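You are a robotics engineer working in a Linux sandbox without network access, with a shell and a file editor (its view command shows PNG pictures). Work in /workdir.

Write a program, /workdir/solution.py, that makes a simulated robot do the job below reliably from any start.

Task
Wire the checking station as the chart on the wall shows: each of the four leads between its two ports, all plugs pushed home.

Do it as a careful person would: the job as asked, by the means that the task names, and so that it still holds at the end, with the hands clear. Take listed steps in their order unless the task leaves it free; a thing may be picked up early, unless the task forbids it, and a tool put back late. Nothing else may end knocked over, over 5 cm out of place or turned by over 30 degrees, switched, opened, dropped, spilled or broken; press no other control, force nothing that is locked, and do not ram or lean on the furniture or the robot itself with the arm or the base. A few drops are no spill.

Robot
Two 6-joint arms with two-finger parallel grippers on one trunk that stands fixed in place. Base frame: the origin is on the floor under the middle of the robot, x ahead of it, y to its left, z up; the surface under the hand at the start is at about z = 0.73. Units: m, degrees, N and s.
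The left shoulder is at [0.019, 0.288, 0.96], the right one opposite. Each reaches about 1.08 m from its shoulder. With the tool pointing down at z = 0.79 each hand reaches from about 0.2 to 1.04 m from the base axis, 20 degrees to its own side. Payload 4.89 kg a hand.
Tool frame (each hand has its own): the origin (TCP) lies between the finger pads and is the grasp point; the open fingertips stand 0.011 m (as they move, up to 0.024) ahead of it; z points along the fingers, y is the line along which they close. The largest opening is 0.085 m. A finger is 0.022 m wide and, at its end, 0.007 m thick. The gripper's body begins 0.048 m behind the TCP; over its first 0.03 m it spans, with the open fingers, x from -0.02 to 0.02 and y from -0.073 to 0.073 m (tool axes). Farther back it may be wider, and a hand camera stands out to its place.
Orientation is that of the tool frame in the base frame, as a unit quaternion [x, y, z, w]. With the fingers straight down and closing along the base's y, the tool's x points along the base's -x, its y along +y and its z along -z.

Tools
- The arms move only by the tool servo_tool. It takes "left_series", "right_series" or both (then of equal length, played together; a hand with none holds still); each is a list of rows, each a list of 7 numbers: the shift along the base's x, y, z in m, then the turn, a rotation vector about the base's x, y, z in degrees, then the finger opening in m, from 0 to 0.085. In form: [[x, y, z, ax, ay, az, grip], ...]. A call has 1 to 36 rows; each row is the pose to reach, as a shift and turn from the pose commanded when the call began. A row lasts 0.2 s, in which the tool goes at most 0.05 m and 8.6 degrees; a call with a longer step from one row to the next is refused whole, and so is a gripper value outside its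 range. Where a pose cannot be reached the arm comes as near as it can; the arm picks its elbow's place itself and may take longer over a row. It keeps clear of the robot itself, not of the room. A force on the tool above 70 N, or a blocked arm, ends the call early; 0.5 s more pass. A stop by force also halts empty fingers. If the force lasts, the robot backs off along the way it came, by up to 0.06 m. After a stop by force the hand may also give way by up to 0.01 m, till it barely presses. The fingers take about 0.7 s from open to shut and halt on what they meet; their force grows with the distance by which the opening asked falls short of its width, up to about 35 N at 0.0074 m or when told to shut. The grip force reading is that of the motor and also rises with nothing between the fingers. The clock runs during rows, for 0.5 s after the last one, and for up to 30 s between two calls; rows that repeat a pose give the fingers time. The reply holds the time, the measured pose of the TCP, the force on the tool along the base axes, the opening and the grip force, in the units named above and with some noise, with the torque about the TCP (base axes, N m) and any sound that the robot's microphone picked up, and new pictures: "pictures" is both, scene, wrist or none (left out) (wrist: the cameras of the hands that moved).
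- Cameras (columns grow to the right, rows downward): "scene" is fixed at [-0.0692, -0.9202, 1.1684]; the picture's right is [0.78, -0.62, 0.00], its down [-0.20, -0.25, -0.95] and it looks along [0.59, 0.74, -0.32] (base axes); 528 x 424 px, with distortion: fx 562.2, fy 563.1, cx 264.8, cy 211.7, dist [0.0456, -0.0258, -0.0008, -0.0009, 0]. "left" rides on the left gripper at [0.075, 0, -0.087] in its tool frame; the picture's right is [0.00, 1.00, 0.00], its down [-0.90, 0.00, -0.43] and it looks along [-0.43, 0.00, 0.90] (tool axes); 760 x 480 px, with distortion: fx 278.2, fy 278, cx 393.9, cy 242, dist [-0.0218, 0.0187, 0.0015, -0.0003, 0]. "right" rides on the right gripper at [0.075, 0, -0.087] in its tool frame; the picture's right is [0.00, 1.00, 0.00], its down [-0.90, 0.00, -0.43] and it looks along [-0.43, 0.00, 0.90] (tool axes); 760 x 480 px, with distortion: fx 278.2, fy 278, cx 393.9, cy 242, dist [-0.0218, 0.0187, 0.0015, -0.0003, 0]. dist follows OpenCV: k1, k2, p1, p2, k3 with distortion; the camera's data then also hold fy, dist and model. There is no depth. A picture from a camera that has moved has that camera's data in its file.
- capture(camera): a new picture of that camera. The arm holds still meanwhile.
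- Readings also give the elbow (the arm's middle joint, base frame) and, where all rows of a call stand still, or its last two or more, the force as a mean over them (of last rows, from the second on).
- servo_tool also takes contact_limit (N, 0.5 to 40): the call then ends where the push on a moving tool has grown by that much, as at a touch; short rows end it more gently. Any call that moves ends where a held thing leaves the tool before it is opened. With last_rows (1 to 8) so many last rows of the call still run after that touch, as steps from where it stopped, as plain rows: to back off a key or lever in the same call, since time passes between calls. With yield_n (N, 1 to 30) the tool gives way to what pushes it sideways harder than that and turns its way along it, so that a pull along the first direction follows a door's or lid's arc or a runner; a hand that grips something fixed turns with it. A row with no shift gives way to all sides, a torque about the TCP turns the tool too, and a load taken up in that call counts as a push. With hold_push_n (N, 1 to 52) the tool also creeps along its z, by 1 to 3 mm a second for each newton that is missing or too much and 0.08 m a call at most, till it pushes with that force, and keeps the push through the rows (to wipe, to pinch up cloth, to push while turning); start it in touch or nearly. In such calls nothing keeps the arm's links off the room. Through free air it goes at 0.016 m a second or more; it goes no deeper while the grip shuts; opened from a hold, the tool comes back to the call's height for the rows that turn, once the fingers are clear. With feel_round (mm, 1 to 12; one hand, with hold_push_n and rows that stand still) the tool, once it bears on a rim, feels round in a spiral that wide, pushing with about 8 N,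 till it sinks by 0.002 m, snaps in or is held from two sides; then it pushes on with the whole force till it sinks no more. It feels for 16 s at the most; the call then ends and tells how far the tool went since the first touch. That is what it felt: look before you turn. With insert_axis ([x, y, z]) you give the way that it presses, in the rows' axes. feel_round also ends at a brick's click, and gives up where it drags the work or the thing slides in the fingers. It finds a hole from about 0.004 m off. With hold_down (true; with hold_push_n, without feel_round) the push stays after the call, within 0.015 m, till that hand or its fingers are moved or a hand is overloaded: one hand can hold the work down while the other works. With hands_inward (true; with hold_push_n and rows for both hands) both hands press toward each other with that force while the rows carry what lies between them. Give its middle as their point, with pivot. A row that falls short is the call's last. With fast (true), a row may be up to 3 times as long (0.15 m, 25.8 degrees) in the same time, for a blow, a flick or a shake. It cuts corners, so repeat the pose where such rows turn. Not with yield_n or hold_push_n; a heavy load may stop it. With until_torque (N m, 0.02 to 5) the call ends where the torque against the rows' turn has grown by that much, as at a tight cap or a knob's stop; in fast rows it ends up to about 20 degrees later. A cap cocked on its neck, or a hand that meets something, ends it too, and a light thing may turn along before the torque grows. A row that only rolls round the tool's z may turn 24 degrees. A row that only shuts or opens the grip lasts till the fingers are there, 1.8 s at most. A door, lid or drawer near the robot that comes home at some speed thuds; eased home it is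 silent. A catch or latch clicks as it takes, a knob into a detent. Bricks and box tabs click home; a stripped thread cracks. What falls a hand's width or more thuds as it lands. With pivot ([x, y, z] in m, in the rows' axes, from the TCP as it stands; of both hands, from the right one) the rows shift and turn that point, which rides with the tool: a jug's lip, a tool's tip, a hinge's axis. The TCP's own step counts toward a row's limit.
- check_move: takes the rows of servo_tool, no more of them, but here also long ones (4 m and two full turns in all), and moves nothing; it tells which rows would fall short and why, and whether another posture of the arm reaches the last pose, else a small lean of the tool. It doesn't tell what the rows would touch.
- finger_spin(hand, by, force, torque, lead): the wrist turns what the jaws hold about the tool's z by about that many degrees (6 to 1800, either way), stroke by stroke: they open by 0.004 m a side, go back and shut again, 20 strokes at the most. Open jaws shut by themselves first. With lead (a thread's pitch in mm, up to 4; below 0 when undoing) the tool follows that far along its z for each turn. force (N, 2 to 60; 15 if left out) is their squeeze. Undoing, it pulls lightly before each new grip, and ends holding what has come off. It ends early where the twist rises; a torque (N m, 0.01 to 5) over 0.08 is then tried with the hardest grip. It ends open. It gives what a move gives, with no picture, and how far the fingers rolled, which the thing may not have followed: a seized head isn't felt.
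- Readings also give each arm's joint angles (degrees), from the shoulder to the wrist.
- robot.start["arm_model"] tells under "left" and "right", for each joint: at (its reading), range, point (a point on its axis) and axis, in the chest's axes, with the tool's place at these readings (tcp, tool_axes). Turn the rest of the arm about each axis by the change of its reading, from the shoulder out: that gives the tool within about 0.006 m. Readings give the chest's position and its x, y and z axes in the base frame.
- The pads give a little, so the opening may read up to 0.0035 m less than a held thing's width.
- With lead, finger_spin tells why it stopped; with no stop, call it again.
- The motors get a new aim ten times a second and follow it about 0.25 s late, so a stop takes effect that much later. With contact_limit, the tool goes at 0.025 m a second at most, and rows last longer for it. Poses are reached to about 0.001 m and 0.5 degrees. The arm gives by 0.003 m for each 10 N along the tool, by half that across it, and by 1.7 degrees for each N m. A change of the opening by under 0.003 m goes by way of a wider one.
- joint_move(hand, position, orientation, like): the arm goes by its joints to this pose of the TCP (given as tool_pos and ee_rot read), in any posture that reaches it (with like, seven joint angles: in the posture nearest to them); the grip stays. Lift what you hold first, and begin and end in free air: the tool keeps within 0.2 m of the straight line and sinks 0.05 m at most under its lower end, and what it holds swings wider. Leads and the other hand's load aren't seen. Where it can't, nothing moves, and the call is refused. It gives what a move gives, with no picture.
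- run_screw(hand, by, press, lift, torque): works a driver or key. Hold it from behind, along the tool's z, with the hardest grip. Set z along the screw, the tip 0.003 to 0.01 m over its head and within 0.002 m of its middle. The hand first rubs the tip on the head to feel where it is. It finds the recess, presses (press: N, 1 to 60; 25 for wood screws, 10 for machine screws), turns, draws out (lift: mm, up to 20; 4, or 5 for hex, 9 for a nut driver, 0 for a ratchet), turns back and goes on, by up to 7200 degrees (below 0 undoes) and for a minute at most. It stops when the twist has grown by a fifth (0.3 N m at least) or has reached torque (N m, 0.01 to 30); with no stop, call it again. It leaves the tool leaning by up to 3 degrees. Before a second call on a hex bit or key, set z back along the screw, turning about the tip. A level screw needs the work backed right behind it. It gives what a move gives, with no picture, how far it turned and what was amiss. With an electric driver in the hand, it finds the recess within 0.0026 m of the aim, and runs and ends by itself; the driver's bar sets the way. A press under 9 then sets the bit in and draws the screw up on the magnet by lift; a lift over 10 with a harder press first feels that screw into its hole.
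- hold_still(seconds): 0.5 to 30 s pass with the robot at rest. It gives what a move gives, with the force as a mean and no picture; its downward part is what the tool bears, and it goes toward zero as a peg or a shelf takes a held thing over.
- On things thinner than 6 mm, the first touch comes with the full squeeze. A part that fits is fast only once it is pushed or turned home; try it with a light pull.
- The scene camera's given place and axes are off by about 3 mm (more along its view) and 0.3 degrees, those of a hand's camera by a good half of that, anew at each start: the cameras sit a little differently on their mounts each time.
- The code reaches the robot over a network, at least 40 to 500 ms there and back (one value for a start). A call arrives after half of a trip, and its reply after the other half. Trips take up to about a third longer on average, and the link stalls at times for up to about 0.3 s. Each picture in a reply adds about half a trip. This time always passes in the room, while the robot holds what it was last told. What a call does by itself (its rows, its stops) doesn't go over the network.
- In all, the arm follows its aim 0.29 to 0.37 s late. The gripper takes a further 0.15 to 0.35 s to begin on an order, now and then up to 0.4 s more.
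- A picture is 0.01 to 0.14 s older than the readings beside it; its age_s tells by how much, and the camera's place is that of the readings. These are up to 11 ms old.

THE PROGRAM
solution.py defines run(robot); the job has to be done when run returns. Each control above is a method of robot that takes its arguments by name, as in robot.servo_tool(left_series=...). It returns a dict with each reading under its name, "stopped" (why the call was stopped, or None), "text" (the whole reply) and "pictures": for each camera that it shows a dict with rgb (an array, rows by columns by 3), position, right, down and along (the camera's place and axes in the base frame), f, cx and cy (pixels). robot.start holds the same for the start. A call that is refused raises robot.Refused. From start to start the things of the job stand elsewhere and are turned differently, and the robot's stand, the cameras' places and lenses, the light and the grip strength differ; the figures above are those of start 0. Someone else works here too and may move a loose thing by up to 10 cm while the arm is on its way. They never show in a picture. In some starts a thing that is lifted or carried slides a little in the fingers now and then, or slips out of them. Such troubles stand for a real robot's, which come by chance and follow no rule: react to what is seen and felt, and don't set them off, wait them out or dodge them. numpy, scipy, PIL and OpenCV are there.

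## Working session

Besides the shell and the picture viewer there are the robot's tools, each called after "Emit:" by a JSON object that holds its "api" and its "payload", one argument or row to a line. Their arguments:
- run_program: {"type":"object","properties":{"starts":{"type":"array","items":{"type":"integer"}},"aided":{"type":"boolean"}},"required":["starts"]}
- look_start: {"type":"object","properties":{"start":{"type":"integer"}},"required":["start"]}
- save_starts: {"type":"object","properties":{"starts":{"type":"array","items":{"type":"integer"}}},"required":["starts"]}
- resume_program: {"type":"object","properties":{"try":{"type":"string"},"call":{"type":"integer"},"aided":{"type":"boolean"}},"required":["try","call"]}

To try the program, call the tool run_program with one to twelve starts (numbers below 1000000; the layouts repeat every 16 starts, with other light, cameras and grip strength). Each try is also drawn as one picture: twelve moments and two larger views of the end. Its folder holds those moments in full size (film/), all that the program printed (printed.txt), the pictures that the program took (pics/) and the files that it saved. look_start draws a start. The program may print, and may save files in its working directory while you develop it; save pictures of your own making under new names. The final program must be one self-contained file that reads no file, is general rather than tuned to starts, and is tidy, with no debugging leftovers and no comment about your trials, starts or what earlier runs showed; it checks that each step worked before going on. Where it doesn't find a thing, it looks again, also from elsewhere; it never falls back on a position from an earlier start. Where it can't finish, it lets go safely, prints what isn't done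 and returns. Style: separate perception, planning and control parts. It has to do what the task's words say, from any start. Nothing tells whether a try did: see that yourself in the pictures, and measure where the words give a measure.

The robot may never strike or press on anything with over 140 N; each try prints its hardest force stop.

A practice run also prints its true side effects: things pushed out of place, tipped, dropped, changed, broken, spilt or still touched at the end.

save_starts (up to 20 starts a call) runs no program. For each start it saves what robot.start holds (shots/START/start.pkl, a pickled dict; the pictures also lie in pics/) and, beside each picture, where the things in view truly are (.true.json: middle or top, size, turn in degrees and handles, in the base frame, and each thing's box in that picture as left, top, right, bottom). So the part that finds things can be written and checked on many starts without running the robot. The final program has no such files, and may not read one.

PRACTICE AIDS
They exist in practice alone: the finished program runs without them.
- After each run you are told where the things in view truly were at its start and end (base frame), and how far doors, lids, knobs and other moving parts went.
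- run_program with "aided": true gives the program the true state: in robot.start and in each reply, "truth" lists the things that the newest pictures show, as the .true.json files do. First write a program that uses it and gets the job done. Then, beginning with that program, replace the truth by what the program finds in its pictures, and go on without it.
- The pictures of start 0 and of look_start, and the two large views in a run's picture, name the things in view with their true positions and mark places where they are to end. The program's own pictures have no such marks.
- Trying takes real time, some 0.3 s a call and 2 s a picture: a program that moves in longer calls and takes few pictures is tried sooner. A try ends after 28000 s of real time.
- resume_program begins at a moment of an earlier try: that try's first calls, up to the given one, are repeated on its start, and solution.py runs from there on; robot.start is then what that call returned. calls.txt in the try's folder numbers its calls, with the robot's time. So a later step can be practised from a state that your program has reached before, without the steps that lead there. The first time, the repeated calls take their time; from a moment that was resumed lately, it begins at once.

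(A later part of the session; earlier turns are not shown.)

View /tmp/a.png

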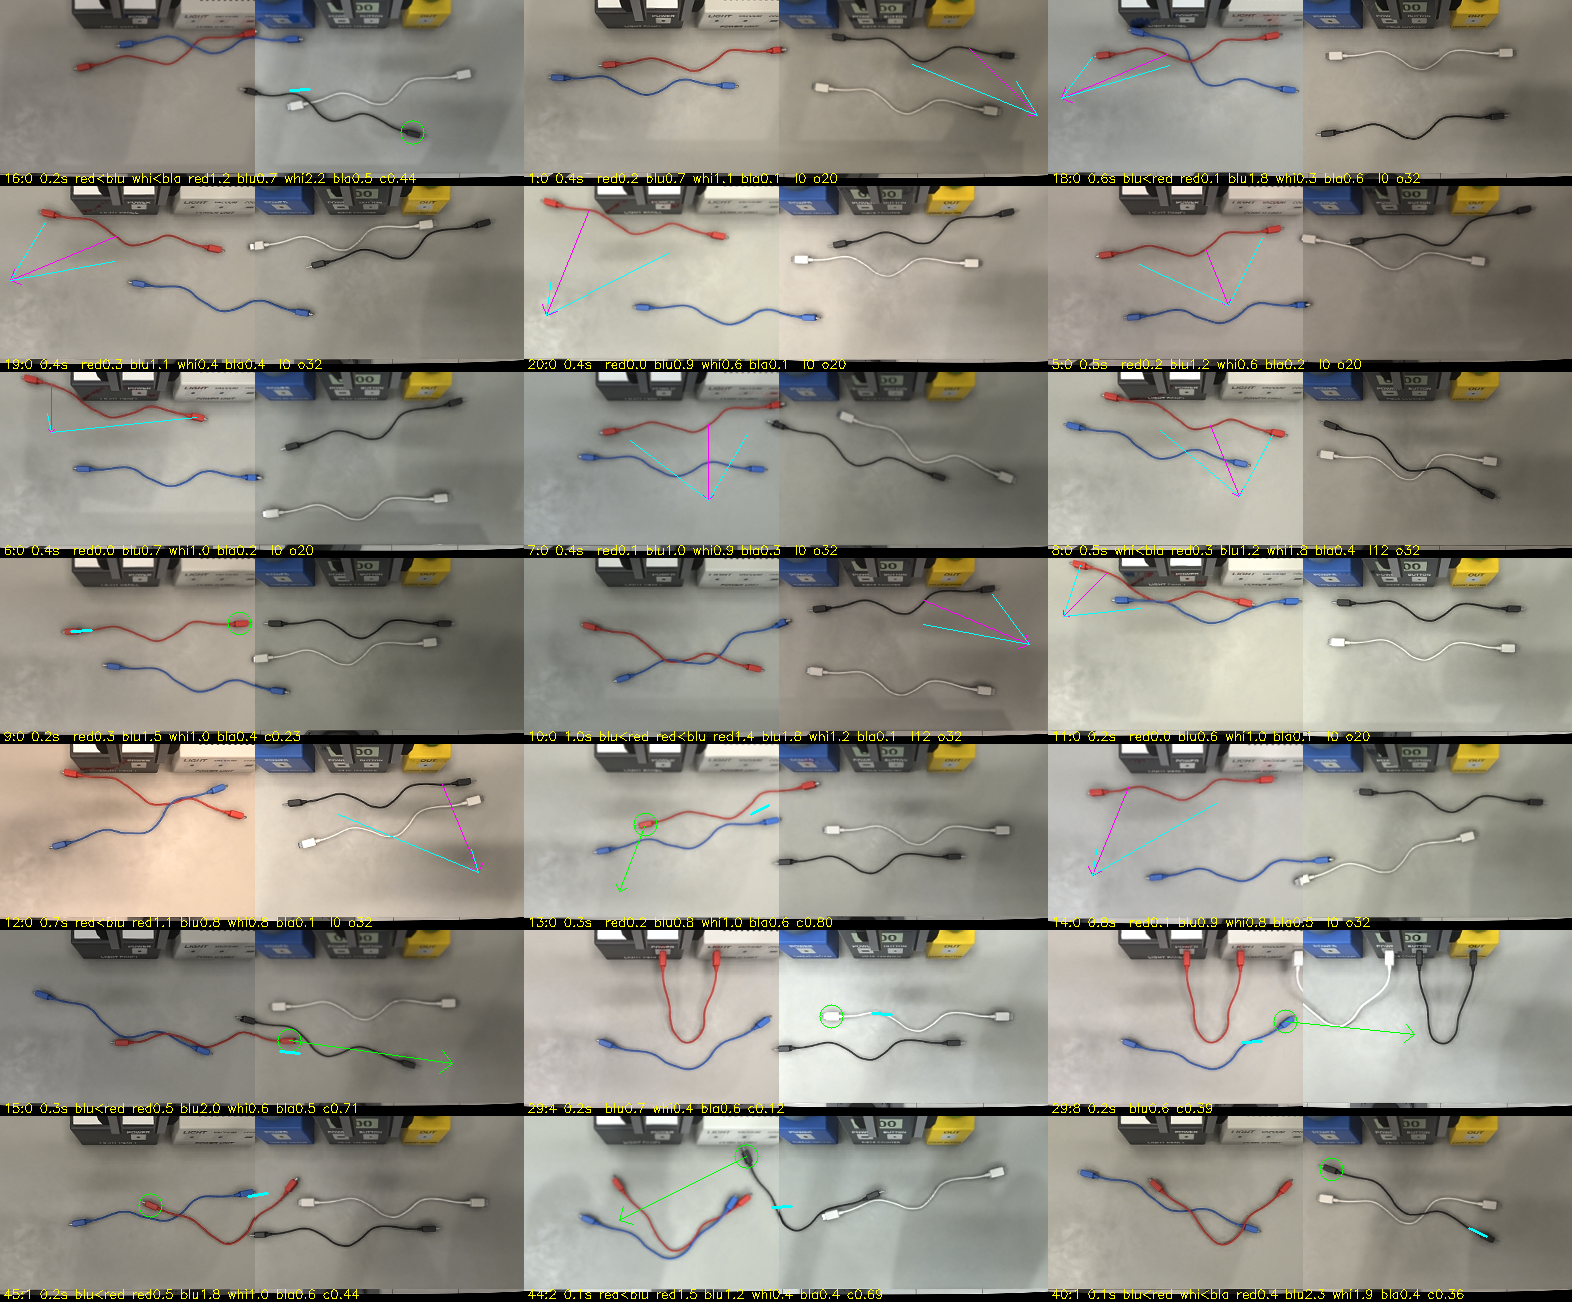

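```bash
cd /workdir; wc -l src/*.py; cat src/a_model.py
```

```text
  128 src/a_model.py
  347 src/b_perception.py
  540 src/c_planning.py
  446 src/d_control.py
 1461 total
"""Wire the checking station: plug each of the four leads into the two ports that the chart names.

Lengths are in metres and angles in degrees. Unless said otherwise, places are given in the station's
frame: its origin lies on the bench under the count button's port, x points into the devices' fronts,
y along the row to the left and z up. A pose is an array (x, y, z, yaw, lean, roll).
"""
from collections import namedtuple
from functools import lru_cache, reduce

import cv2
import numpy as np
from scipy import ndimage
from scipy.optimize import least_squares
from scipy.spatial import cKDTree
from scipy.spatial.transform import Rotation

# ======================================================================================================
# The equipment
# ======================================================================================================

HANDS = ("left", "right")

# The chart on the wall: each lead with its two ports, the left one first.
CHART = {
    "red": ("light panel POWER", "power unit LIGHT"),
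    "blue": ("power unit VACUUM", "thread vacuum POWER"),
    "white": ("power unit COUNTER", "piece counter POWER"),
    "black": ("piece counter BUTTON", "count button OUT"),
}
LEAD_OF = {port: lead for lead, ports in CHART.items() for port in ports}

# Where along the row each port is looked for; its place is then measured.
PORT_ALONG = {
    "count button OUT": 0.0, "piece counter BUTTON": 0.102, "piece counter POWER": 0.158,
    "thread vacuum POWER": 0.270, "power unit COUNTER": 0.381, "power unit VACUUM": 0.435,
    "power unit LIGHT": 0.489, "light panel POWER": 0.590,
}
PORT_HEIGHT = 0.042
BUTTON_CAP = np.array([0.036, 0.0, 0.085])

# Boxes (x0, x1, y0, y1, z0, z1) round the devices.
DEVICES = np.array([
    [0.0, 0.072, -0.037, 0.037, 0.0, 0.071],    # count button
    [0.016, 0.056, -0.02, 0.02, 0.0, 0.094],    # its cap
    [0.0, 0.082, 0.071, 0.188, 0.0, 0.121],     # piece counter
    [0.0, 0.102, 0.219, 0.317, 0.0, 0.071],     # thread vacuum
    [0.007, 0.095, 0.224, 0.312, 0.0, 0.175],   # its drum
    [0.008, 0.066, 0.254, 0.282, 0.0, 0.218],   # its nozzle
    [0.0, 0.092, 0.349, 0.517, 0.0, 0.072],     # power unit
    [0.0, 0.122, 0.549, 0.707, 0.0, 0.073],     # light panel
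])
WALL = np.array([0.228, 1.0, -2.0, 2.0, -1.0, 2.0])
BENCH = (-0.297, 0.17, -0.28, 0.94)             # x0, x1, y0, y1

# A plug: its body's width and height, its pin's length, and half the width and height of its hole.
PlugKind = namedtuple("PlugKind", "width height pin hole")
KIND = {
    "red": PlugKind(0.013, 0.013, 0.0095, (0.0033, 0.0033)),
    "blue": PlugKind(0.013, 0.013, 0.0095, (0.0033, 0.0033)),
    "white": PlugKind(0.017, 0.011, 0.009, (0.0067, 0.003)),
    "black": PlugKind(0.013, 0.013, 0.014, (0.0023, 0.0023)),
}
HALF_BODY = 0.013      # from the middle of a plug's body to either end of it
SLEEVE_END = 0.025     # from that middle back to where the cable leaves the sleeve
BODY_END = 0.027       # from the plate to the outer end of a body that is home
CABLE_LENGTH = 0.335

# The hand's camera in the tool frame, and the angle between its view and the fingers.
CAMERA_PLACE = np.array([0.075, 0.0, -0.087])
CAMERA_PITCH = 25.5
TOOL_DOWN = np.diag([-1.0, 1.0, -1.0])

# In the robot's base frame: where an idle hand waits, and a box round the trunk.
PARKED = {"left": np.array([0.38, 0.66, 1.08]), "right": np.array([0.38, -0.66, 1.08])}
TRUNK = np.array([[-1.0, 0.09, -0.3, 0.3, 0.0, 1.0]])


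def other_hand(hand):
    return HANDS[1 - HANDS.index(hand)]


def heading(yaw):
    """The level unit vector at this yaw."""
    angle = np.radians(yaw)
    return np.stack([np.cos(angle), np.sin(angle), np.zeros_like(angle)], axis=-1)


def yaw_of(vector):
    return np.degrees(np.arctan2(vector[..., 1], vector[..., 0]))


def wrapped(angle):
    return (angle + 180.0) % 360.0 - 180.0


def attitude(pose):
    """Axes of a thing that is yawed, rolled about its heading and leant so that its nose rises."""
    pose = np.asarray(pose, float)
    angles = np.stack([pose[..., 3], pose[..., 5], -pose[..., 4]], axis=-1)
    return Rotation.from_euler("ZXY", angles, degrees=True).as_matrix()


def pose_from(position, axes):
    yaw, roll, dip = Rotation.from_matrix(axes).as_euler("ZXY", degrees=True)
    return np.array([*position, yaw, -dip, roll])


def tool_axes(pose):
    """With all angles zero the fingers point down and the camera is on the robot's side of them."""
    return attitude(pose) @ TOOL_DOWN


def shifted(pose, by):
    return np.concatenate([pose[:3] + by, pose[3:]])


class Frame:
    """An upright frame within the robot's base frame."""

    def __init__(self, origin=(0.0, 0.0, 0.0), yaw=0.0):
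        self.origin = np.array(origin, float)
        self.axes = Rotation.from_euler("z", yaw, degrees=True).as_matrix()

    def local(self, points):
        return (np.asarray(points, float) - self.origin) @ self.axes

    def base(self, points):
        return np.asarray(points, float) @ self.axes.T + self.origin
```

```bash
cd /workdir; cat src/c_planning.py
```

```text
# ======================================================================================================
# Planning
# ======================================================================================================

LEAN = 25.0            # a hand that holds a plug leans back by this much, to clear the tall devices
FINGER_REACH = 0.024   # how far the nearly shut fingers reach past the TCP
FINGER_HALF = 0.011    # half a finger's width
GRIP_AHEAD = 0.0115    # how far ahead of the TCP the middle of a gripped plug's body lies
TRAVEL_HEIGHT = 0.088  # a TCP this high carries fingers and plug over the seated plugs and their cables
HIGH = 0.295           # a TCP this high is over everything on the bench
NARROW = 0.02          # the fingers' opening on the way and round a cable
TOW_LIFT = np.array([0.0, 0.0, 0.015])
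NOWHERE = np.zeros((0, 2))
HOOKED = 3.0           # the cost of a move that hooks two leads together

# Ways to pinch a cable, the surest first: the fingers' yaw against the cable, their lean and their opening.
PINCH_STYLES = ((0, 0, NARROW), (0, 12, NARROW), (35, 0, 0.032), (-35, 0, 0.032), (35, 12, 0.032), (-35, 12, 0.032))


def tip_depth(lean):
    """How far the lowest corner of the leaning fingers is below the TCP."""
    return FINGER_REACH * np.cos(np.radians(lean)) + FINGER_HALF * np.sin(np.radians(lean))


GRIP_HEIGHT = tip_depth(LEAN) + 0.0015


def at_height(pose, height):
    return np.array([pose[0], pose[1], height, *pose[3:]])


def turned_near(pose, other):
    """The pose with whole turns added to its yaw so that it is nearest to the other's."""
    return np.array([*pose[:3], other[3] + wrapped(pose[3] - other[3]), *pose[4:]])


def grasp_pose(plug_pose):
    x, y, _ = plug_pose[:3] - heading(plug_pose[3]) * GRIP_AHEAD
    return np.array([x, y, GRIP_HEIGHT, wrapped(plug_pose[3]), LEAN, 0.0])


def home_pose(port):
    """The pose of a plug that is home in the port at this place."""
    return np.array([port[0] - HALF_BODY, port[1], port[2], 0.0, 0.0, 0.0])


def plugging_pose(port, lead, gap, grip_height=GRIP_HEIGHT):
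    """The hand's pose that puts this far before the port the body of a plug that it gripped at this height."""
    return np.array([*(port + [-HALF_BODY - gap - GRIP_AHEAD, 0.0, grip_height - KIND[lead].height / 2]), 0, LEAN, 0])


def viewing_pose(target, distance, bearing, elevation, roll=0.0):
    """The hand's pose that points its camera at the target."""
    sight = attitude([0, 0, 0, bearing, -elevation, 0])
    axes = sight @ attitude([0, 0, 0, 0, 0, roll]) @ attitude([0, 0, 0, 0, 90 - CAMERA_PITCH, 0])
    return pose_from(target - sight[:, 0] * distance - axes @ TOOL_DOWN @ CAMERA_PLACE, axes)


def lookout_pose(along, out=-0.085):
    """A pose from which the camera sees the bench from its edge to the devices."""
    return np.array([out, along, HIGH, 0.0, -7.0, 0.0])


def checking_pose(along):
    """A pose from which the camera looks straight down on the seated plugs, the fingers away from the devices."""
    pose = np.array([-BODY_END, along, 0.225, 140.0, -15.0, 0.0])
    return shifted(pose, -tool_axes(pose) @ CAMERA_PLACE)


def between(waypoints, shift=0.02, turn=7.0):
    """Poses along straight legs through the waypoints, the first one left out."""
    poses = []
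    for start, end in zip(waypoints, waypoints[1:]):
        leg = end - start
        count = int(np.ceil(max(np.linalg.norm(leg[:3]) / shift, np.abs(leg[3:]).sum() / turn, 1)))
        poses += [start + leg * k / count for k in range(1, count + 1)]
    return np.array(poses)


@lru_cache
def hand_shape(opening):
    """Points on the outside of the hand and its camera in the tool frame."""
    half = opening / 2
    z, half_x, half_y = np.array([
        (-0.09, 0.02, 0.064), (-0.065, 0.02, 0.066), (-0.048, 0.02, half + 0.045), (-0.024, 0.018, half + 0.033),
        (-0.01, 0.012, half + 0.016), (0.01, FINGER_HALF, half + 0.014), (FINGER_REACH, FINGER_HALF, half + 0.007),
    ]).T
    rim = [(x, y) for x in (-1, 1) for y in np.linspace(-1, 1, 9)] + [(0, -1), (0, 1)]
    points = [(x * np.interp(level, z, half_x), y * np.interp(level, z, half_y), level)
              for level in np.linspace(z[0], z[-1], 16) for x, y in rim]
    points += [(0.04 * np.cos(angle), 0.04 * np.sin(angle), level)
               for level in np.linspace(-0.2, -0.088, 7) for angle in np.linspace(0, 2 * np.pi, 16, endpoint=False)]
    for x0, x1 in ((-0.06, -0.04), (0.062, 0.096)):     # the block on one side, the camera on the other
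        points += [(x, y, level) for x in (x0, x1) for y in (-0.018, 0, 0.018) for level in (-0.115, -0.097, -0.079)]
    return np.array(points)


def distance_to(boxes, points):
    nearest = np.inf
    for box in boxes:
        outside = points - np.clip(points, box[0::2], box[1::2])
        nearest = np.minimum(nearest, np.einsum("...i,...i", outside, outside))
    return np.sqrt(nearest)


def distance_to_rod(start, end, points):
    rod = end - start
    part = np.clip(((points - start) * rod).sum(axis=-1) / (rod * rod).sum(axis=-1), 0.0, 1.0)
    return np.linalg.norm(points - start - part[..., None] * rod, axis=-1)


class Arm:
    """One arm's kinematics in a frame, from the robot's own model of it."""

    def __init__(self, hand, reading, frame):
        model, self.frame = reading["arm_model"][hand], frame
        chest = np.array(reading["chest axes"], float) @ frame.axes
        origin = frame.local(reading["chest position"])
        joints = [k for k, axis in enumerate(model["axis"]) if any(axis)]
        self.axes = np.array(model["axis"], float)[joints] @ chest
        self.axes /= np.linalg.norm(self.axes, axis=1, keepdims=True)
        self.points = np.array(model["point"], float)[joints] @ chest + origin
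        self.rest = np.radians(np.array(model["at"], float)[joints])
        self.limits = np.radians(np.array(model["range"], float)[joints])
        self.tcp = np.array(model["tcp"], float) @ chest + origin
        self.tool = (np.array(model["tool_axes"], float) @ chest).T
        self.parked = np.array([*frame.local(PARKED[hand]), 0.0, 0.0, 0.0])
        self.parked_joints = self.chain(self.solve(self.parked[None])[0])[2][0]

    def chain(self, angles):
        """For rows of joint angles: the TCP, the tool's axes, and each joint's point and axis."""
        turn, shift = np.tile(np.eye(3), (len(angles), 1, 1)), np.zeros((len(angles), 3))
        points, axes = [], []
        for k in range(len(self.axes)):
            axes.append(turn @ self.axes[k])
            points.append(turn @ self.points[k] + shift)
            joint = Rotation.from_rotvec(axes[-1] * (angles[:, k:k + 1] - self.rest[k])).as_matrix()
            turn = joint @ turn
            shift = np.einsum("nij,nj->ni", joint, shift - points[-1]) + points[-1]
        return turn @ self.tcp + shift, turn @ self.tool, np.stack(points, axis=1), np.stack(axes, axis=1)

    def solve(self, poses):
        """Joint angles for the poses in the arm's present kind of posture, and which poses they reach."""
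        goal = tool_axes(poses)
        angles = np.tile(self.rest, (len(poses), 1))
        angles[:, -1] += np.radians(poses[:, 3]) * np.sign(self.axes[-1, 2])
        for _ in range(25):
            tcp, tool, points, axes = self.chain(angles)
            error = np.hstack([poses[:, :3] - tcp,
                               0.3 * Rotation.from_matrix(goal @ tool.transpose(0, 2, 1)).as_rotvec()])
            miss = np.linalg.norm(error, axis=1)
            if miss.max() < 3e-4:
                break
            jacobian = np.concatenate([np.cross(axes, tcp[:, None] - points), 0.3 * axes], axis=2)
            normal = jacobian @ jacobian.transpose(0, 2, 1) + 2e-4 * np.eye(6)
            step = np.linalg.solve(normal, jacobian @ error[..., None])[..., 0]
            angles += step / np.maximum(np.abs(step).max(axis=1, keepdims=True) / 0.35, 1.0)
        spare = np.radians([3, 3, 2, 3, 3, 4])
        within = (angles > self.limits[:, 0] + spare) & (angles < self.limits[:, 1] - spare)
        bent = (angles[:, 2] > np.radians(18)) & (np.abs(np.sin(angles[:, 4])) > 0.25)
        return angles, (miss < 1e-3) & within.all(axis=1) & bent

    def is_free(self, angles, other):
        """Whether the links keep off the bench, the devices, the wall, the robot itself and its parked other arm."""
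        tcp, tool, joints, _ = self.chain(angles)
        shoulder, elbow, first, second = (joints[:, k, None] for k in (1, 2, 3, 4))
        hand = tcp[:, None] + np.array([[0, 0, -0.03], [0, 0, -0.09], CAMERA_PLACE]) @ tool.transpose(0, 2, 1)
        third = tcp[:, None] - 0.242 * tool[:, None, :, 2]
        forearm = first + (elbow - first) * np.array([0.15, 0.3, 0.5, 0.75, 1.0])[:, None]
        balls = np.hstack([hand, first, second, third, (first + second) / 2, (second + third) / 2, forearm])
        radii = np.array([0.04, 0.05, 0.025, 0.062, 0.062, 0.062, 0.045, 0.045, 0.05, 0.05, 0.05, 0.05, 0.06])
        room = np.minimum(distance_to(np.vstack([DEVICES, WALL]), balls), balls[..., 2] - 0.05) - radii
        column = self.points[0], self.points[0] - [0.0, 0.0, 0.3]
        own = np.minimum(distance_to_rod(shoulder, elbow, balls), distance_to_rod(*column, balls)) - radii
        trunk = distance_to(TRUNK, self.frame.base(balls)) - radii
        idle = np.min([distance_to_rod(*other.parked_joints[k:k + 2], balls) for k in range(5)], axis=0) - radii
        return ((room[:, 3:].min(axis=1) > 0.006) & (own[:, :8].min(axis=1) > 0.083)
                & (trunk[:, :8].min(axis=1) > 0.0) & (idle.min(axis=1) > 0.09))


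class Workspace:
    """What stands on the bench, and the ways by which the hands get round it."""

    def __init__(self, arms, ports):
        self.arms, self.ports = arms, ports
        self.seated = set()     # ports that hold their plugs

    def free_ports(self, lead):
        return [port for port in CHART[lead] if port not in self.seated]

    def fixtures(self):
        """Boxes round the devices and the seated plugs."""
        plugs = []
        for port in self.seated:
            y, z = self.ports[port][1:]
            half = KIND[LEAD_OF[port]].width / 2
            plugs.append([-HALF_BODY - SLEEVE_END, 0.0, y - half, y + half, z - 0.0065, z + 0.0065])
        return np.vstack([DEVICES, *plugs])

    def hand_clearance(self, poses, opening):
        """For each pose, the hand's distance from the fixtures and the wall (0 where it is in the bench)."""
        points = poses[:, None, :3] + hand_shape(round(opening, 3)) @ tool_axes(poses).transpose(0, 2, 1)
        clearance = distance_to(np.vstack([self.fixtures(), WALL]), points).min(axis=1)
        return np.where(points[..., 2].min(axis=1) < -0.002, 0.0, clearance)

    def reaches(self, hand, poses):
        """Which poses the arm reaches with its links clear of everything."""
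        angles, reached = self.arms[hand].solve(poses)
        return reached & self.arms[hand].is_free(angles, self.arms[other_hand(hand)])

    def passable(self, hand, waypoints, opening, margin=0.004):
        poses = between(waypoints)
        return self.hand_clearance(poses, opening).min() >= margin and self.reaches(hand, poses).all()

    def route(self, hand, start, goal, opening, heights=(0.0, 0.13, 0.2, HIGH)):
        """Waypoints from the start to the goal that touch nothing, the lowest and most direct; else None."""
        ends = sorted((goal + [0, 0, 0, turn, 0, 0] for turn in (-360, 0, 360)), key=lambda end: abs(end[3] - start[3]))
        ends = [end for end in ends if abs(end[3]) < 270 and self.reaches(hand, end[None])[0]]
        margin = np.clip(0.9 * self.hand_clearance(np.array([start, goal]), opening).min(), 0.001, 0.012)
        for end in ends:
            for height in heights:
                up, over = at_height(start, max(start[2], height)), at_height(end, max(end[2], height))
                middle = (up + over) / 2
                for vias in ([], *([np.array([x, *middle[1:]])] for x in (-0.11, -0.06, -0.16)),
                             *([np.array([x, *up[1:]]), np.array([x, *over[1:]])] for x in (-0.11, -0.16)),
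                             [np.array([*middle[:4], 0.0, 0.0])]):
                    waypoints = [start, up, *vias, over, end]
                    waypoints = [start] + [b for a, b in zip(waypoints, waypoints[1:]) if np.abs(b - a).max() > 1e-9]
                    if len(waypoints) == 1 or self.passable(hand, waypoints, opening, margin):
                        return waypoints[1:] or [end]
        return None

    def hands_for(self, along):
        """Both hands, first the one on whose side this place along the row lies."""
        return sorted(HANDS, key=lambda hand: abs(self.arms[hand].points[0, 1] - along))

    def carrier(self, plug_pose, via, port, opening):
        """The hand that can take a plug from this pose to the port, by way of a pose if one is given; else None."""
        grasp, lead, place = grasp_pose(plug_pose), LEAD_OF[port], self.ports[port]
        way = [grasp, at_height(grasp, TRAVEL_HEIGHT)] + ([] if via is None else [turned_near(via, grasp)])
        front, home = plugging_pose(place, lead, KIND[lead].pin + 0.012), plugging_pose(place, lead, 0.0)
        for hand in self.hands_for((way[-1][1] + place[1]) / 2):
            for turn in (0.0, -360.0 * np.sign(grasp[3])):
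                there = np.array(way) + [0, 0, 0, turn, 0, 0]
                if (self.reaches(hand, np.vstack([there, front, home])).all() and self.passable(hand, there, opening)
                        and self.route(hand, there[-1], at_height(front, TRAVEL_HEIGHT), opening, (0.0, 0.13))):
                    return hand
        return None


class Layout:
    """The leads as a survey found them."""

    def __init__(self, loose, seated):
        self.loose, self.seated = loose, seated
        self.courses = {lead: NOWHERE for lead in CHART}    # points along each lead, its plugs included
        for plug in loose + seated:
            self.courses[plug.lead] = np.vstack([self.courses[plug.lead], spine(plug.pose), plug.cable])
        self.crossings = {(plug.lead, other) for plug in loose for other in plug.map.leads_over(plug)
                          if distance_from(self.courses[other], plug.cable).min() < 0.02}

    def loose_of(self, lead):
        """A lead's loose plugs from left to right."""
        return sorted((plug for plug in self.loose if plug.lead == lead), key=lambda plug: -plug.pose[1])

    def partner(self, plug):
        """The loose plug at the other end of this plug's cable, or None."""
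        return next((other for other in self.loose_of(plug.lead) if other is not plug), None)

    def anchor(self, lead):
        """Where the lead's cable leaves a plug that is in its port, or None."""
        return next((plug.pose[:2] - [SLEEVE_END, 0.0] for plug in self.seated if plug.lead == lead), None)

    def over(self, lead):
        """The leads that pass over this one."""
        return [upper for lower, upper in self.crossings if lower == lead]
< truncated lines 279-303 >
...:2] - heading(poses[:, 3])[:, :2] * SLEEVE_END
    lines = sleeve - goals
    drawn = np.maximum(np.linalg.norm(lines, axis=1) - 0.95 * length, 0.0)
    askew = np.radians(wrapped(poses[:, 3] - yaw_of(lines)))
    yaws = yaw_of(lines) + np.degrees(2 * np.arctan(np.tan(askew / 2) * np.exp(-drawn / 0.035)))
    poses[:, :2] = sleeve + (heading(yaws) * SLEEVE_END - heading(yaw_of(lines)) * drawn[:, None])[:, :2]
    poses[:, 3] = wrapped(yaws)
    return poses, drawn


def loop_between(left, right):
    """Points all over the place that a lead takes up once it is plugged in at these places along the row."""
    depth = HALF_BODY + SLEEVE_END + 0.87 * np.sqrt(CABLE_LENGTH ** 2 - (left - right) ** 2) / 2
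    out, across = np.mgrid[0:1:30j, -1:1:31j]
    points = np.stack([-out * depth, (left + right + across * (left - right)) / 2], axis=-1)
    return points[out ** 3 + across ** 2 <= 1]


Pick = namedtuple("Pick", "hand plug via port opening cost")
Pinch = namedtuple("Pinch", "length toward_plug poses opening doubt")
TowOption = namedtuple("TowOption", "pinch goal turn effort pose far_pose course")
Tow = namedtuple("Tow", "hand lead pinch goal opening")


class Planner:
    """Chooses the next step: a plug to take to its port, or a cable to draw so that its plug can be taken."""

    def __init__(self, space):
        self.space = space
        self.layout = None
        self.missed = []        # poses of plugs at which a grip failed
        self.towed = []         # the tows that were tried
        self.fussy = True       # whether the fingers must have bare bench to come down on

    # ---- taking a plug to its port -------------------------------------------------------------------

    def is_bare(self, bench, layer, place, yaw, along, across):
        """Whether a layer of the map shows nothing in two strips on both sides of a place on the bench."""
        a, b = np.meshgrid(np.arange(along[0], along[1], 0.0015), np.arange(across[0], across[1], 0.0015))
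        worst = 0.0
        for side in (-1, 1):
            spots = place[:2] + a[..., None] * heading(yaw)[:2] + side * b[..., None] * heading(yaw + 90)[:2]
            worst = max(worst, np.sort(bench.read(layer, spots).ravel())[-12:].mean())
        return worst < 0.58 or not self.fussy

    def opening_for(self, plug):
        """The widest opening at which the fingers come down beside the plug on nothing; else None."""
        if self.fussy and not self.layout.is_apart(plug.lead, spine(plug.pose, 0.014, 0.004)):
            return None
        outline = np.zeros(plug.map.seen.shape, np.uint8)
        for points in plug_outline(plug.lead)[1:]:
            plug.map.fill(outline, plug.pose[:3] + points @ attitude(plug.pose).T)
        own = ndimage.distance_transform_edt(outline == 0) * plug.map.cell < 0.0045
        layer = np.where(own, plug.map.others(plug.lead) * (outline > 0), plug.map.occupied)
        grasp, half = grasp_pose(plug.pose), KIND[plug.lead].width / 2
        for play in (0.006, 0.004):
            opening = 2 * (half + play)
            descent = np.array([grasp, at_height(grasp, 0.05), at_height(grasp, TRAVEL_HEIGHT)])
            if self.space.hand_clearance(descent, opening).min() > 0.004 and self.is_bare(
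                    plug.map, layer, plug.pose, plug.pose[3], (-0.018, 0.01), (0.0, half + play + 0.009)):
                return opening
        return None

    def ports_for(self, lead):
        """The lead's loose plugs, each with its port: the left plug goes to the left port."""
        plugs, ports = self.layout.loose_of(lead), self.space.free_ports(lead)
        if len(plugs) < len(ports) and plugs[0].pose[1] < plugs[0].cable[-1][1]:
            ports = ports[1:]
        return list(zip(plugs, ports))

    def hooks(self, lead, start, goal):
        """Whether the lead would be carried over one that it passes under, which hooks the two together."""
        way = np.linspace(start[:2], goal[:2], 60)
        return any(distance_from(self.layout.courses[other], way).min() < 0.006 for other in self.layout.over(lead))

    def carries(self, plug, port):
        """Ways to carry a plug to its port, each as its cost and a pose on the way (or None), the best first.

        A lead follows a pull, but a push curls it or shoves it about. The first plug may be drawn on past its
        port, so that the second one trails out from under other leads to where it lies handy.
        """
        lead, partner, front = plug.lead, self.layout.partner(plug), self.space.ports[port][:2] - [0.045, 0.0]
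        if partner is None:
            return [(HOOKED * self.hooks(lead, plug.pose, front), None)]
        spots = np.mgrid[-0.25:-0.09:0.03, BENCH[2]:BENCH[3]:0.03].reshape(2, -1).T
        poses, drawn = trailed(partner.pose, CABLE_LENGTH + 0.02, spots)
        yaws = yaw_of(spots - poses[:, :2])
        useful = (drawn > 0.02) & (drawn < 0.35) & (np.abs(wrapped(yaws - plug.pose[3])) < 75)
        vias = [None] + [np.array([*spot, TRAVEL_HEIGHT, yaw, LEAN, 0.0]) for spot, yaw in zip(spots[useful], yaws[useful])]
        spots, poses = np.vstack([plug.pose[:2], spots[useful]]), np.vstack([partner.pose, poses[useful]])
        pushed = np.linalg.norm(poses[:, :2] - spots, axis=1) - np.linalg.norm(poses[:, :2] - front, axis=1)
        poses = trailed(poses, CABLE_LENGTH - 0.075, np.tile(front - [0.065, 0.0], (len(poses), 1)))[0]
        courses = np.linspace(spots, poses[:, :2], 60, axis=1)
        costs = (self.awkwardness(lead, poses) + 0.5 * np.maximum(pushed, 0.0) + 8.0 * np.maximum(pushed - 0.13, 0.0)
                 + 0.7 * (np.linalg.norm(spots - plug.pose[:2], axis=1) + np.linalg.norm(spots - front, axis=1)))
        for other in self.layout.over(lead):
            still_under = distance_from(self.layout.courses[other], courses).min(axis=1) < 0.015
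            still_under[0] = True
            costs += [HOOKED * (self.hooks(lead, plug.pose, spot) or (still and self.hooks(lead, spot, front)))
                      + 0.3 * still for spot, still in zip(spots, still_under)]
        return [(costs[k], vias[k]) for k in np.argsort(costs)[:25]]

    def pick(self, plug, port):
        """The best way to take this plug to its port; else None."""
        misses = sum(np.linalg.norm(old[:2] - plug.pose[:2]) < 0.012 for old in self.missed)
        on_bench = plug.quality > 0 and plug.pose[0] > BENCH[0]
        opening = on_bench and (misses < 2 or not self.fussy) and self.opening_for(plug)
        if opening and self.space.carrier(plug.pose, None, port, opening):
            carries = self.carries(plug, port)
            for cost, via in carries:
                hand = self.space.carrier(plug.pose, via, port, opening)
                if hand:
                    return Pick(hand, plug, via, port, opening, cost + 0.3 * misses)
            return Pick(self.space.carrier(plug.pose, None, port, opening), plug, None, port, opening, HOOKED)
        return None

    # ---- drawing a cable along the bench -------------------------------------------------------------

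    def pinches(self, plug, longest):
        """Up to ten places on a plug's cable, no farther from it than this, where the fingers can pinch it."""
        cable, bench, others = plug.cable, plug.map, plug.map.others(plug.lead)
        found = []
        for k in range(4, min(len(cable) - 4, int(longest / TRACE_STEP)), 2):
            yaw = yaw_of(cable[k - 3] - cable[k + 3])
            bend = wrapped(yaw_of(cable[k + 3] - cable[k]) - yaw_of(cable[k] - cable[k - 3]))
            if (abs(bend) > 35 or (self.fussy and not self.layout.is_apart(plug.lead, cable[k - 1:k + 2]))
                    or not self.is_bare(bench, bench.occupied, cable[k], yaw, (-0.014, 0.014), (0.008, 0.02))
                    or not self.is_bare(bench, others, cable[k], yaw, (-0.014, 0.014), (0.0, 0.008))):
                continue
            for rank, (askew, lean, opening) in enumerate(PINCH_STYLES):
                poses = np.array([[*cable[k], tip_depth(lean) + 0.0008, hand_yaw, lean, 0.0] for hand_yaw in
                                  sorted(wrapped(yaw + askew + np.array([0.0, 180.0])), key=abs)])
                poses = poses[self.space.hand_clearance(poses, opening) > 0.0045]
                if len(poses):
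                    found.append(Pinch(k * TRACE_STEP, yaw, poses, opening, 0.06 * rank))
                    break
        return [found[k] for k in np.unique(np.linspace(0, len(found) - 1, min(len(found), 10)).astype(int))]

    def awkwardness(self, lead, poses):
        """For each pose that a plug might come to, how far it would be from lying handy (0 is best)."""
        grasps = np.array([grasp_pose(pose) for pose in poses])
        reached = np.any([self.space.reaches(hand, grasps) for hand in HANDS], axis=0)
        tips = poses[:, :3] + heading(poses[:, 3]) * 0.03
        return (1.0 - ramp(self.space.hand_clearance(grasps, 0.025), 0.0, 0.03)
                + 0.5 - 0.5 * ramp(distance_to(DEVICES, tips), 0.0, 0.05)
                + 0.7 - 0.7 * ramp(distance_from(self.layout.besides(lead), poses[:, :2]), 0.015, 0.045)
                + 2.0 * ramp(BENCH[0] - poses[:, 0], -0.09, -0.03) + 1.0 * ~reached)

    def crowding(self, lead, courses):
        """For each course that a lead might take, how much it runs across or along the others."""
        near = 1.0 - ramp(distance_from(self.layout.besides(lead), courses), 0.008, 0.03)
        return 0.3 * near.max(axis=-1) + near.mean(axis=-1)

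    def tow_options(self, plug):
        """The tows that move a plug, keep a free lead off the bench's edge and do not draw a plugged one taut."""
        anchor, partner = self.layout.anchor(plug.lead), self.layout.partner(plug)
        ways = heading(np.arange(0.0, 360.0, 22.5))[:, :2]
        shifts = np.vstack([ways * distance for distance in (0.04, 0.07, 0.1, 0.13, 0.16, 0.2, 0.24)])
        corner = [BENCH[0] + (0.08 if anchor is None else 0.02), BENCH[2] + 0.08]
        options = []
        for pinch in self.pinches(plug, CABLE_LENGTH - (0.0 if anchor is None else 0.14)):
            goals, rest = pinch.poses[0, :2] + shifts, CABLE_LENGTH - pinch.length
            poses, drawn = trailed(plug.pose, pinch.length, goals)
            far_poses = trailed(partner.pose, rest, goals)[0] if partner else [None] * len(goals)
            far_ends = far_poses[:, :2] if partner else [plug.cable[-1] if anchor is None else anchor] * len(goals)
            turns = wrapped(yaw_of(poses[:, :2] - goals) - pinch.toward_plug) * (1 - ramp(pinch.length, 0.05, 0.11))
            efforts = pinch.doubt + 1.5 * (pinch.length + np.linalg.norm(shifts, axis=1)) + 0.003 * np.abs(turns)
            for end in filter(None, (plug, partner)):      # an end that the cable is pushed at goes astray
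                nearer = np.linalg.norm(pinch.poses[0, :2] - end.pose[:2]) - np.linalg.norm(goals - end.pose[:2], axis=1)
                efforts += 6.0 * np.maximum(nearer - 0.01, 0.0)
            allowed = (drawn > 0.025) & ((goals > corner) & (goals < [-0.06, BENCH[3] - 0.08])).all(axis=1)
            if anchor is not None:      # a cable that is left too slack springs back
                slack = rest - np.linalg.norm(goals - anchor, axis=1)
                efforts += 4.0 * np.maximum(slack - 0.065, 0.0)
                allowed &= slack > 0.04
            for old in self.towed:
                efforts += 0.5 * (np.linalg.norm(goals - old.goal[:2], axis=1) < 0.03)
            for k in np.flatnonzero(allowed):
                course = np.vstack([np.linspace(goals[k], end, 24) for end in (poses[k, :2], far_ends[k])])
                options.append(TowOption(pinch, goals[k], turns[k], efforts[k], poses[k], far_poses[k], course))
        return options

    def tow(self, plug):
        """How to draw a plug by its cable till it lies handy; else None."""
        lead, options = plug.lead, self.tow_options(plug)
        if not options:
            return None
        costs = self.crowding(lead, np.array([option.course for option in options]))
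        costs += [option.effort for option in options]
        costs += self.awkwardness(lead, np.array([option.pose for option in options]))
        if self.layout.partner(plug):
            costs += 0.6 * self.awkwardness(lead, np.array([option.far_pose for option in options]))
        return next(filter(None, (self.feasible_tow(lead, options[k]) for k in np.argsort(costs)[:60])), None)

    def feasible_tow(self, lead, option):
        """The hand and the poses that carry out an option; else None."""
        for hand in self.space.hands_for(option.goal[1]):
            for start in option.pinch.poses:
                end = np.array([*option.goal, start[2], start[3] + option.turn, *start[4:]])
                waypoints = [at_height(start, TRAVEL_HEIGHT), start, shifted(start, TOW_LIFT), shifted(end, TOW_LIFT),
                             end, at_height(end, TRAVEL_HEIGHT)]
                if self.space.passable(hand, waypoints, option.pinch.opening):
                    return Tow(hand, lead, start, end, option.pinch.opening)
        return None

    # ---- the order of the work -----------------------------------------------------------------------

    def bother(self, lead):
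        """Least for a lead that is begun, then for one that lies on top, near the devices, and will cover no plug."""
        layout = self.layout
        if layout.anchor(lead) is not None:
            return -1.0
        loop = loop_between(*(self.space.ports[port][1] for port in CHART[lead]))
        covered = sum(1.0 - ramp(distance_from(loop, plug.pose[:2]), 0.01, 0.04)
                      for plug in layout.loose if plug.lead != lead)
        beneath = sum(len(layout.loose_of(other)) > 0 for other in layout.over(lead))
        return 0.3 * covered + beneath - 3.0 * layout.courses[lead][:, 0].mean()

    def work_on(self, lead):
        """A Pick of one of the lead's plugs or, if that promises trouble, a Tow of the one that lies worse."""
        pairs = self.ports_for(lead)
        picks = [self.pick(plug, port) for plug, port in pairs]
        best = min(filter(None, picks), key=lambda pick: pick.cost, default=None)
        tows = sum(old.lead == lead for old in self.towed)
        if best and (best.cost < 1.0 + 0.7 * tows or not self.fussy):
            return best
        worst = sorted(zip(pairs, picks), key=lambda both: (both[1] is not None, -both[0][0].pose[0]))
        return next(filter(None, (self.tow(plug) for (plug, _), _ in worst)), None)

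    def next_step(self, layout):
        """A Pick or a Tow, or None. Only if nothing else is left, the fingers may come down close to other things."""
        self.layout = layout
        leads = sorted((lead for lead in CHART if layout.loose_of(lead)), key=self.bother)
        for self.fussy in (True, False):
            step = next(filter(None, map(self.work_on, leads)), None)
            if step:
                return step
        return None
```

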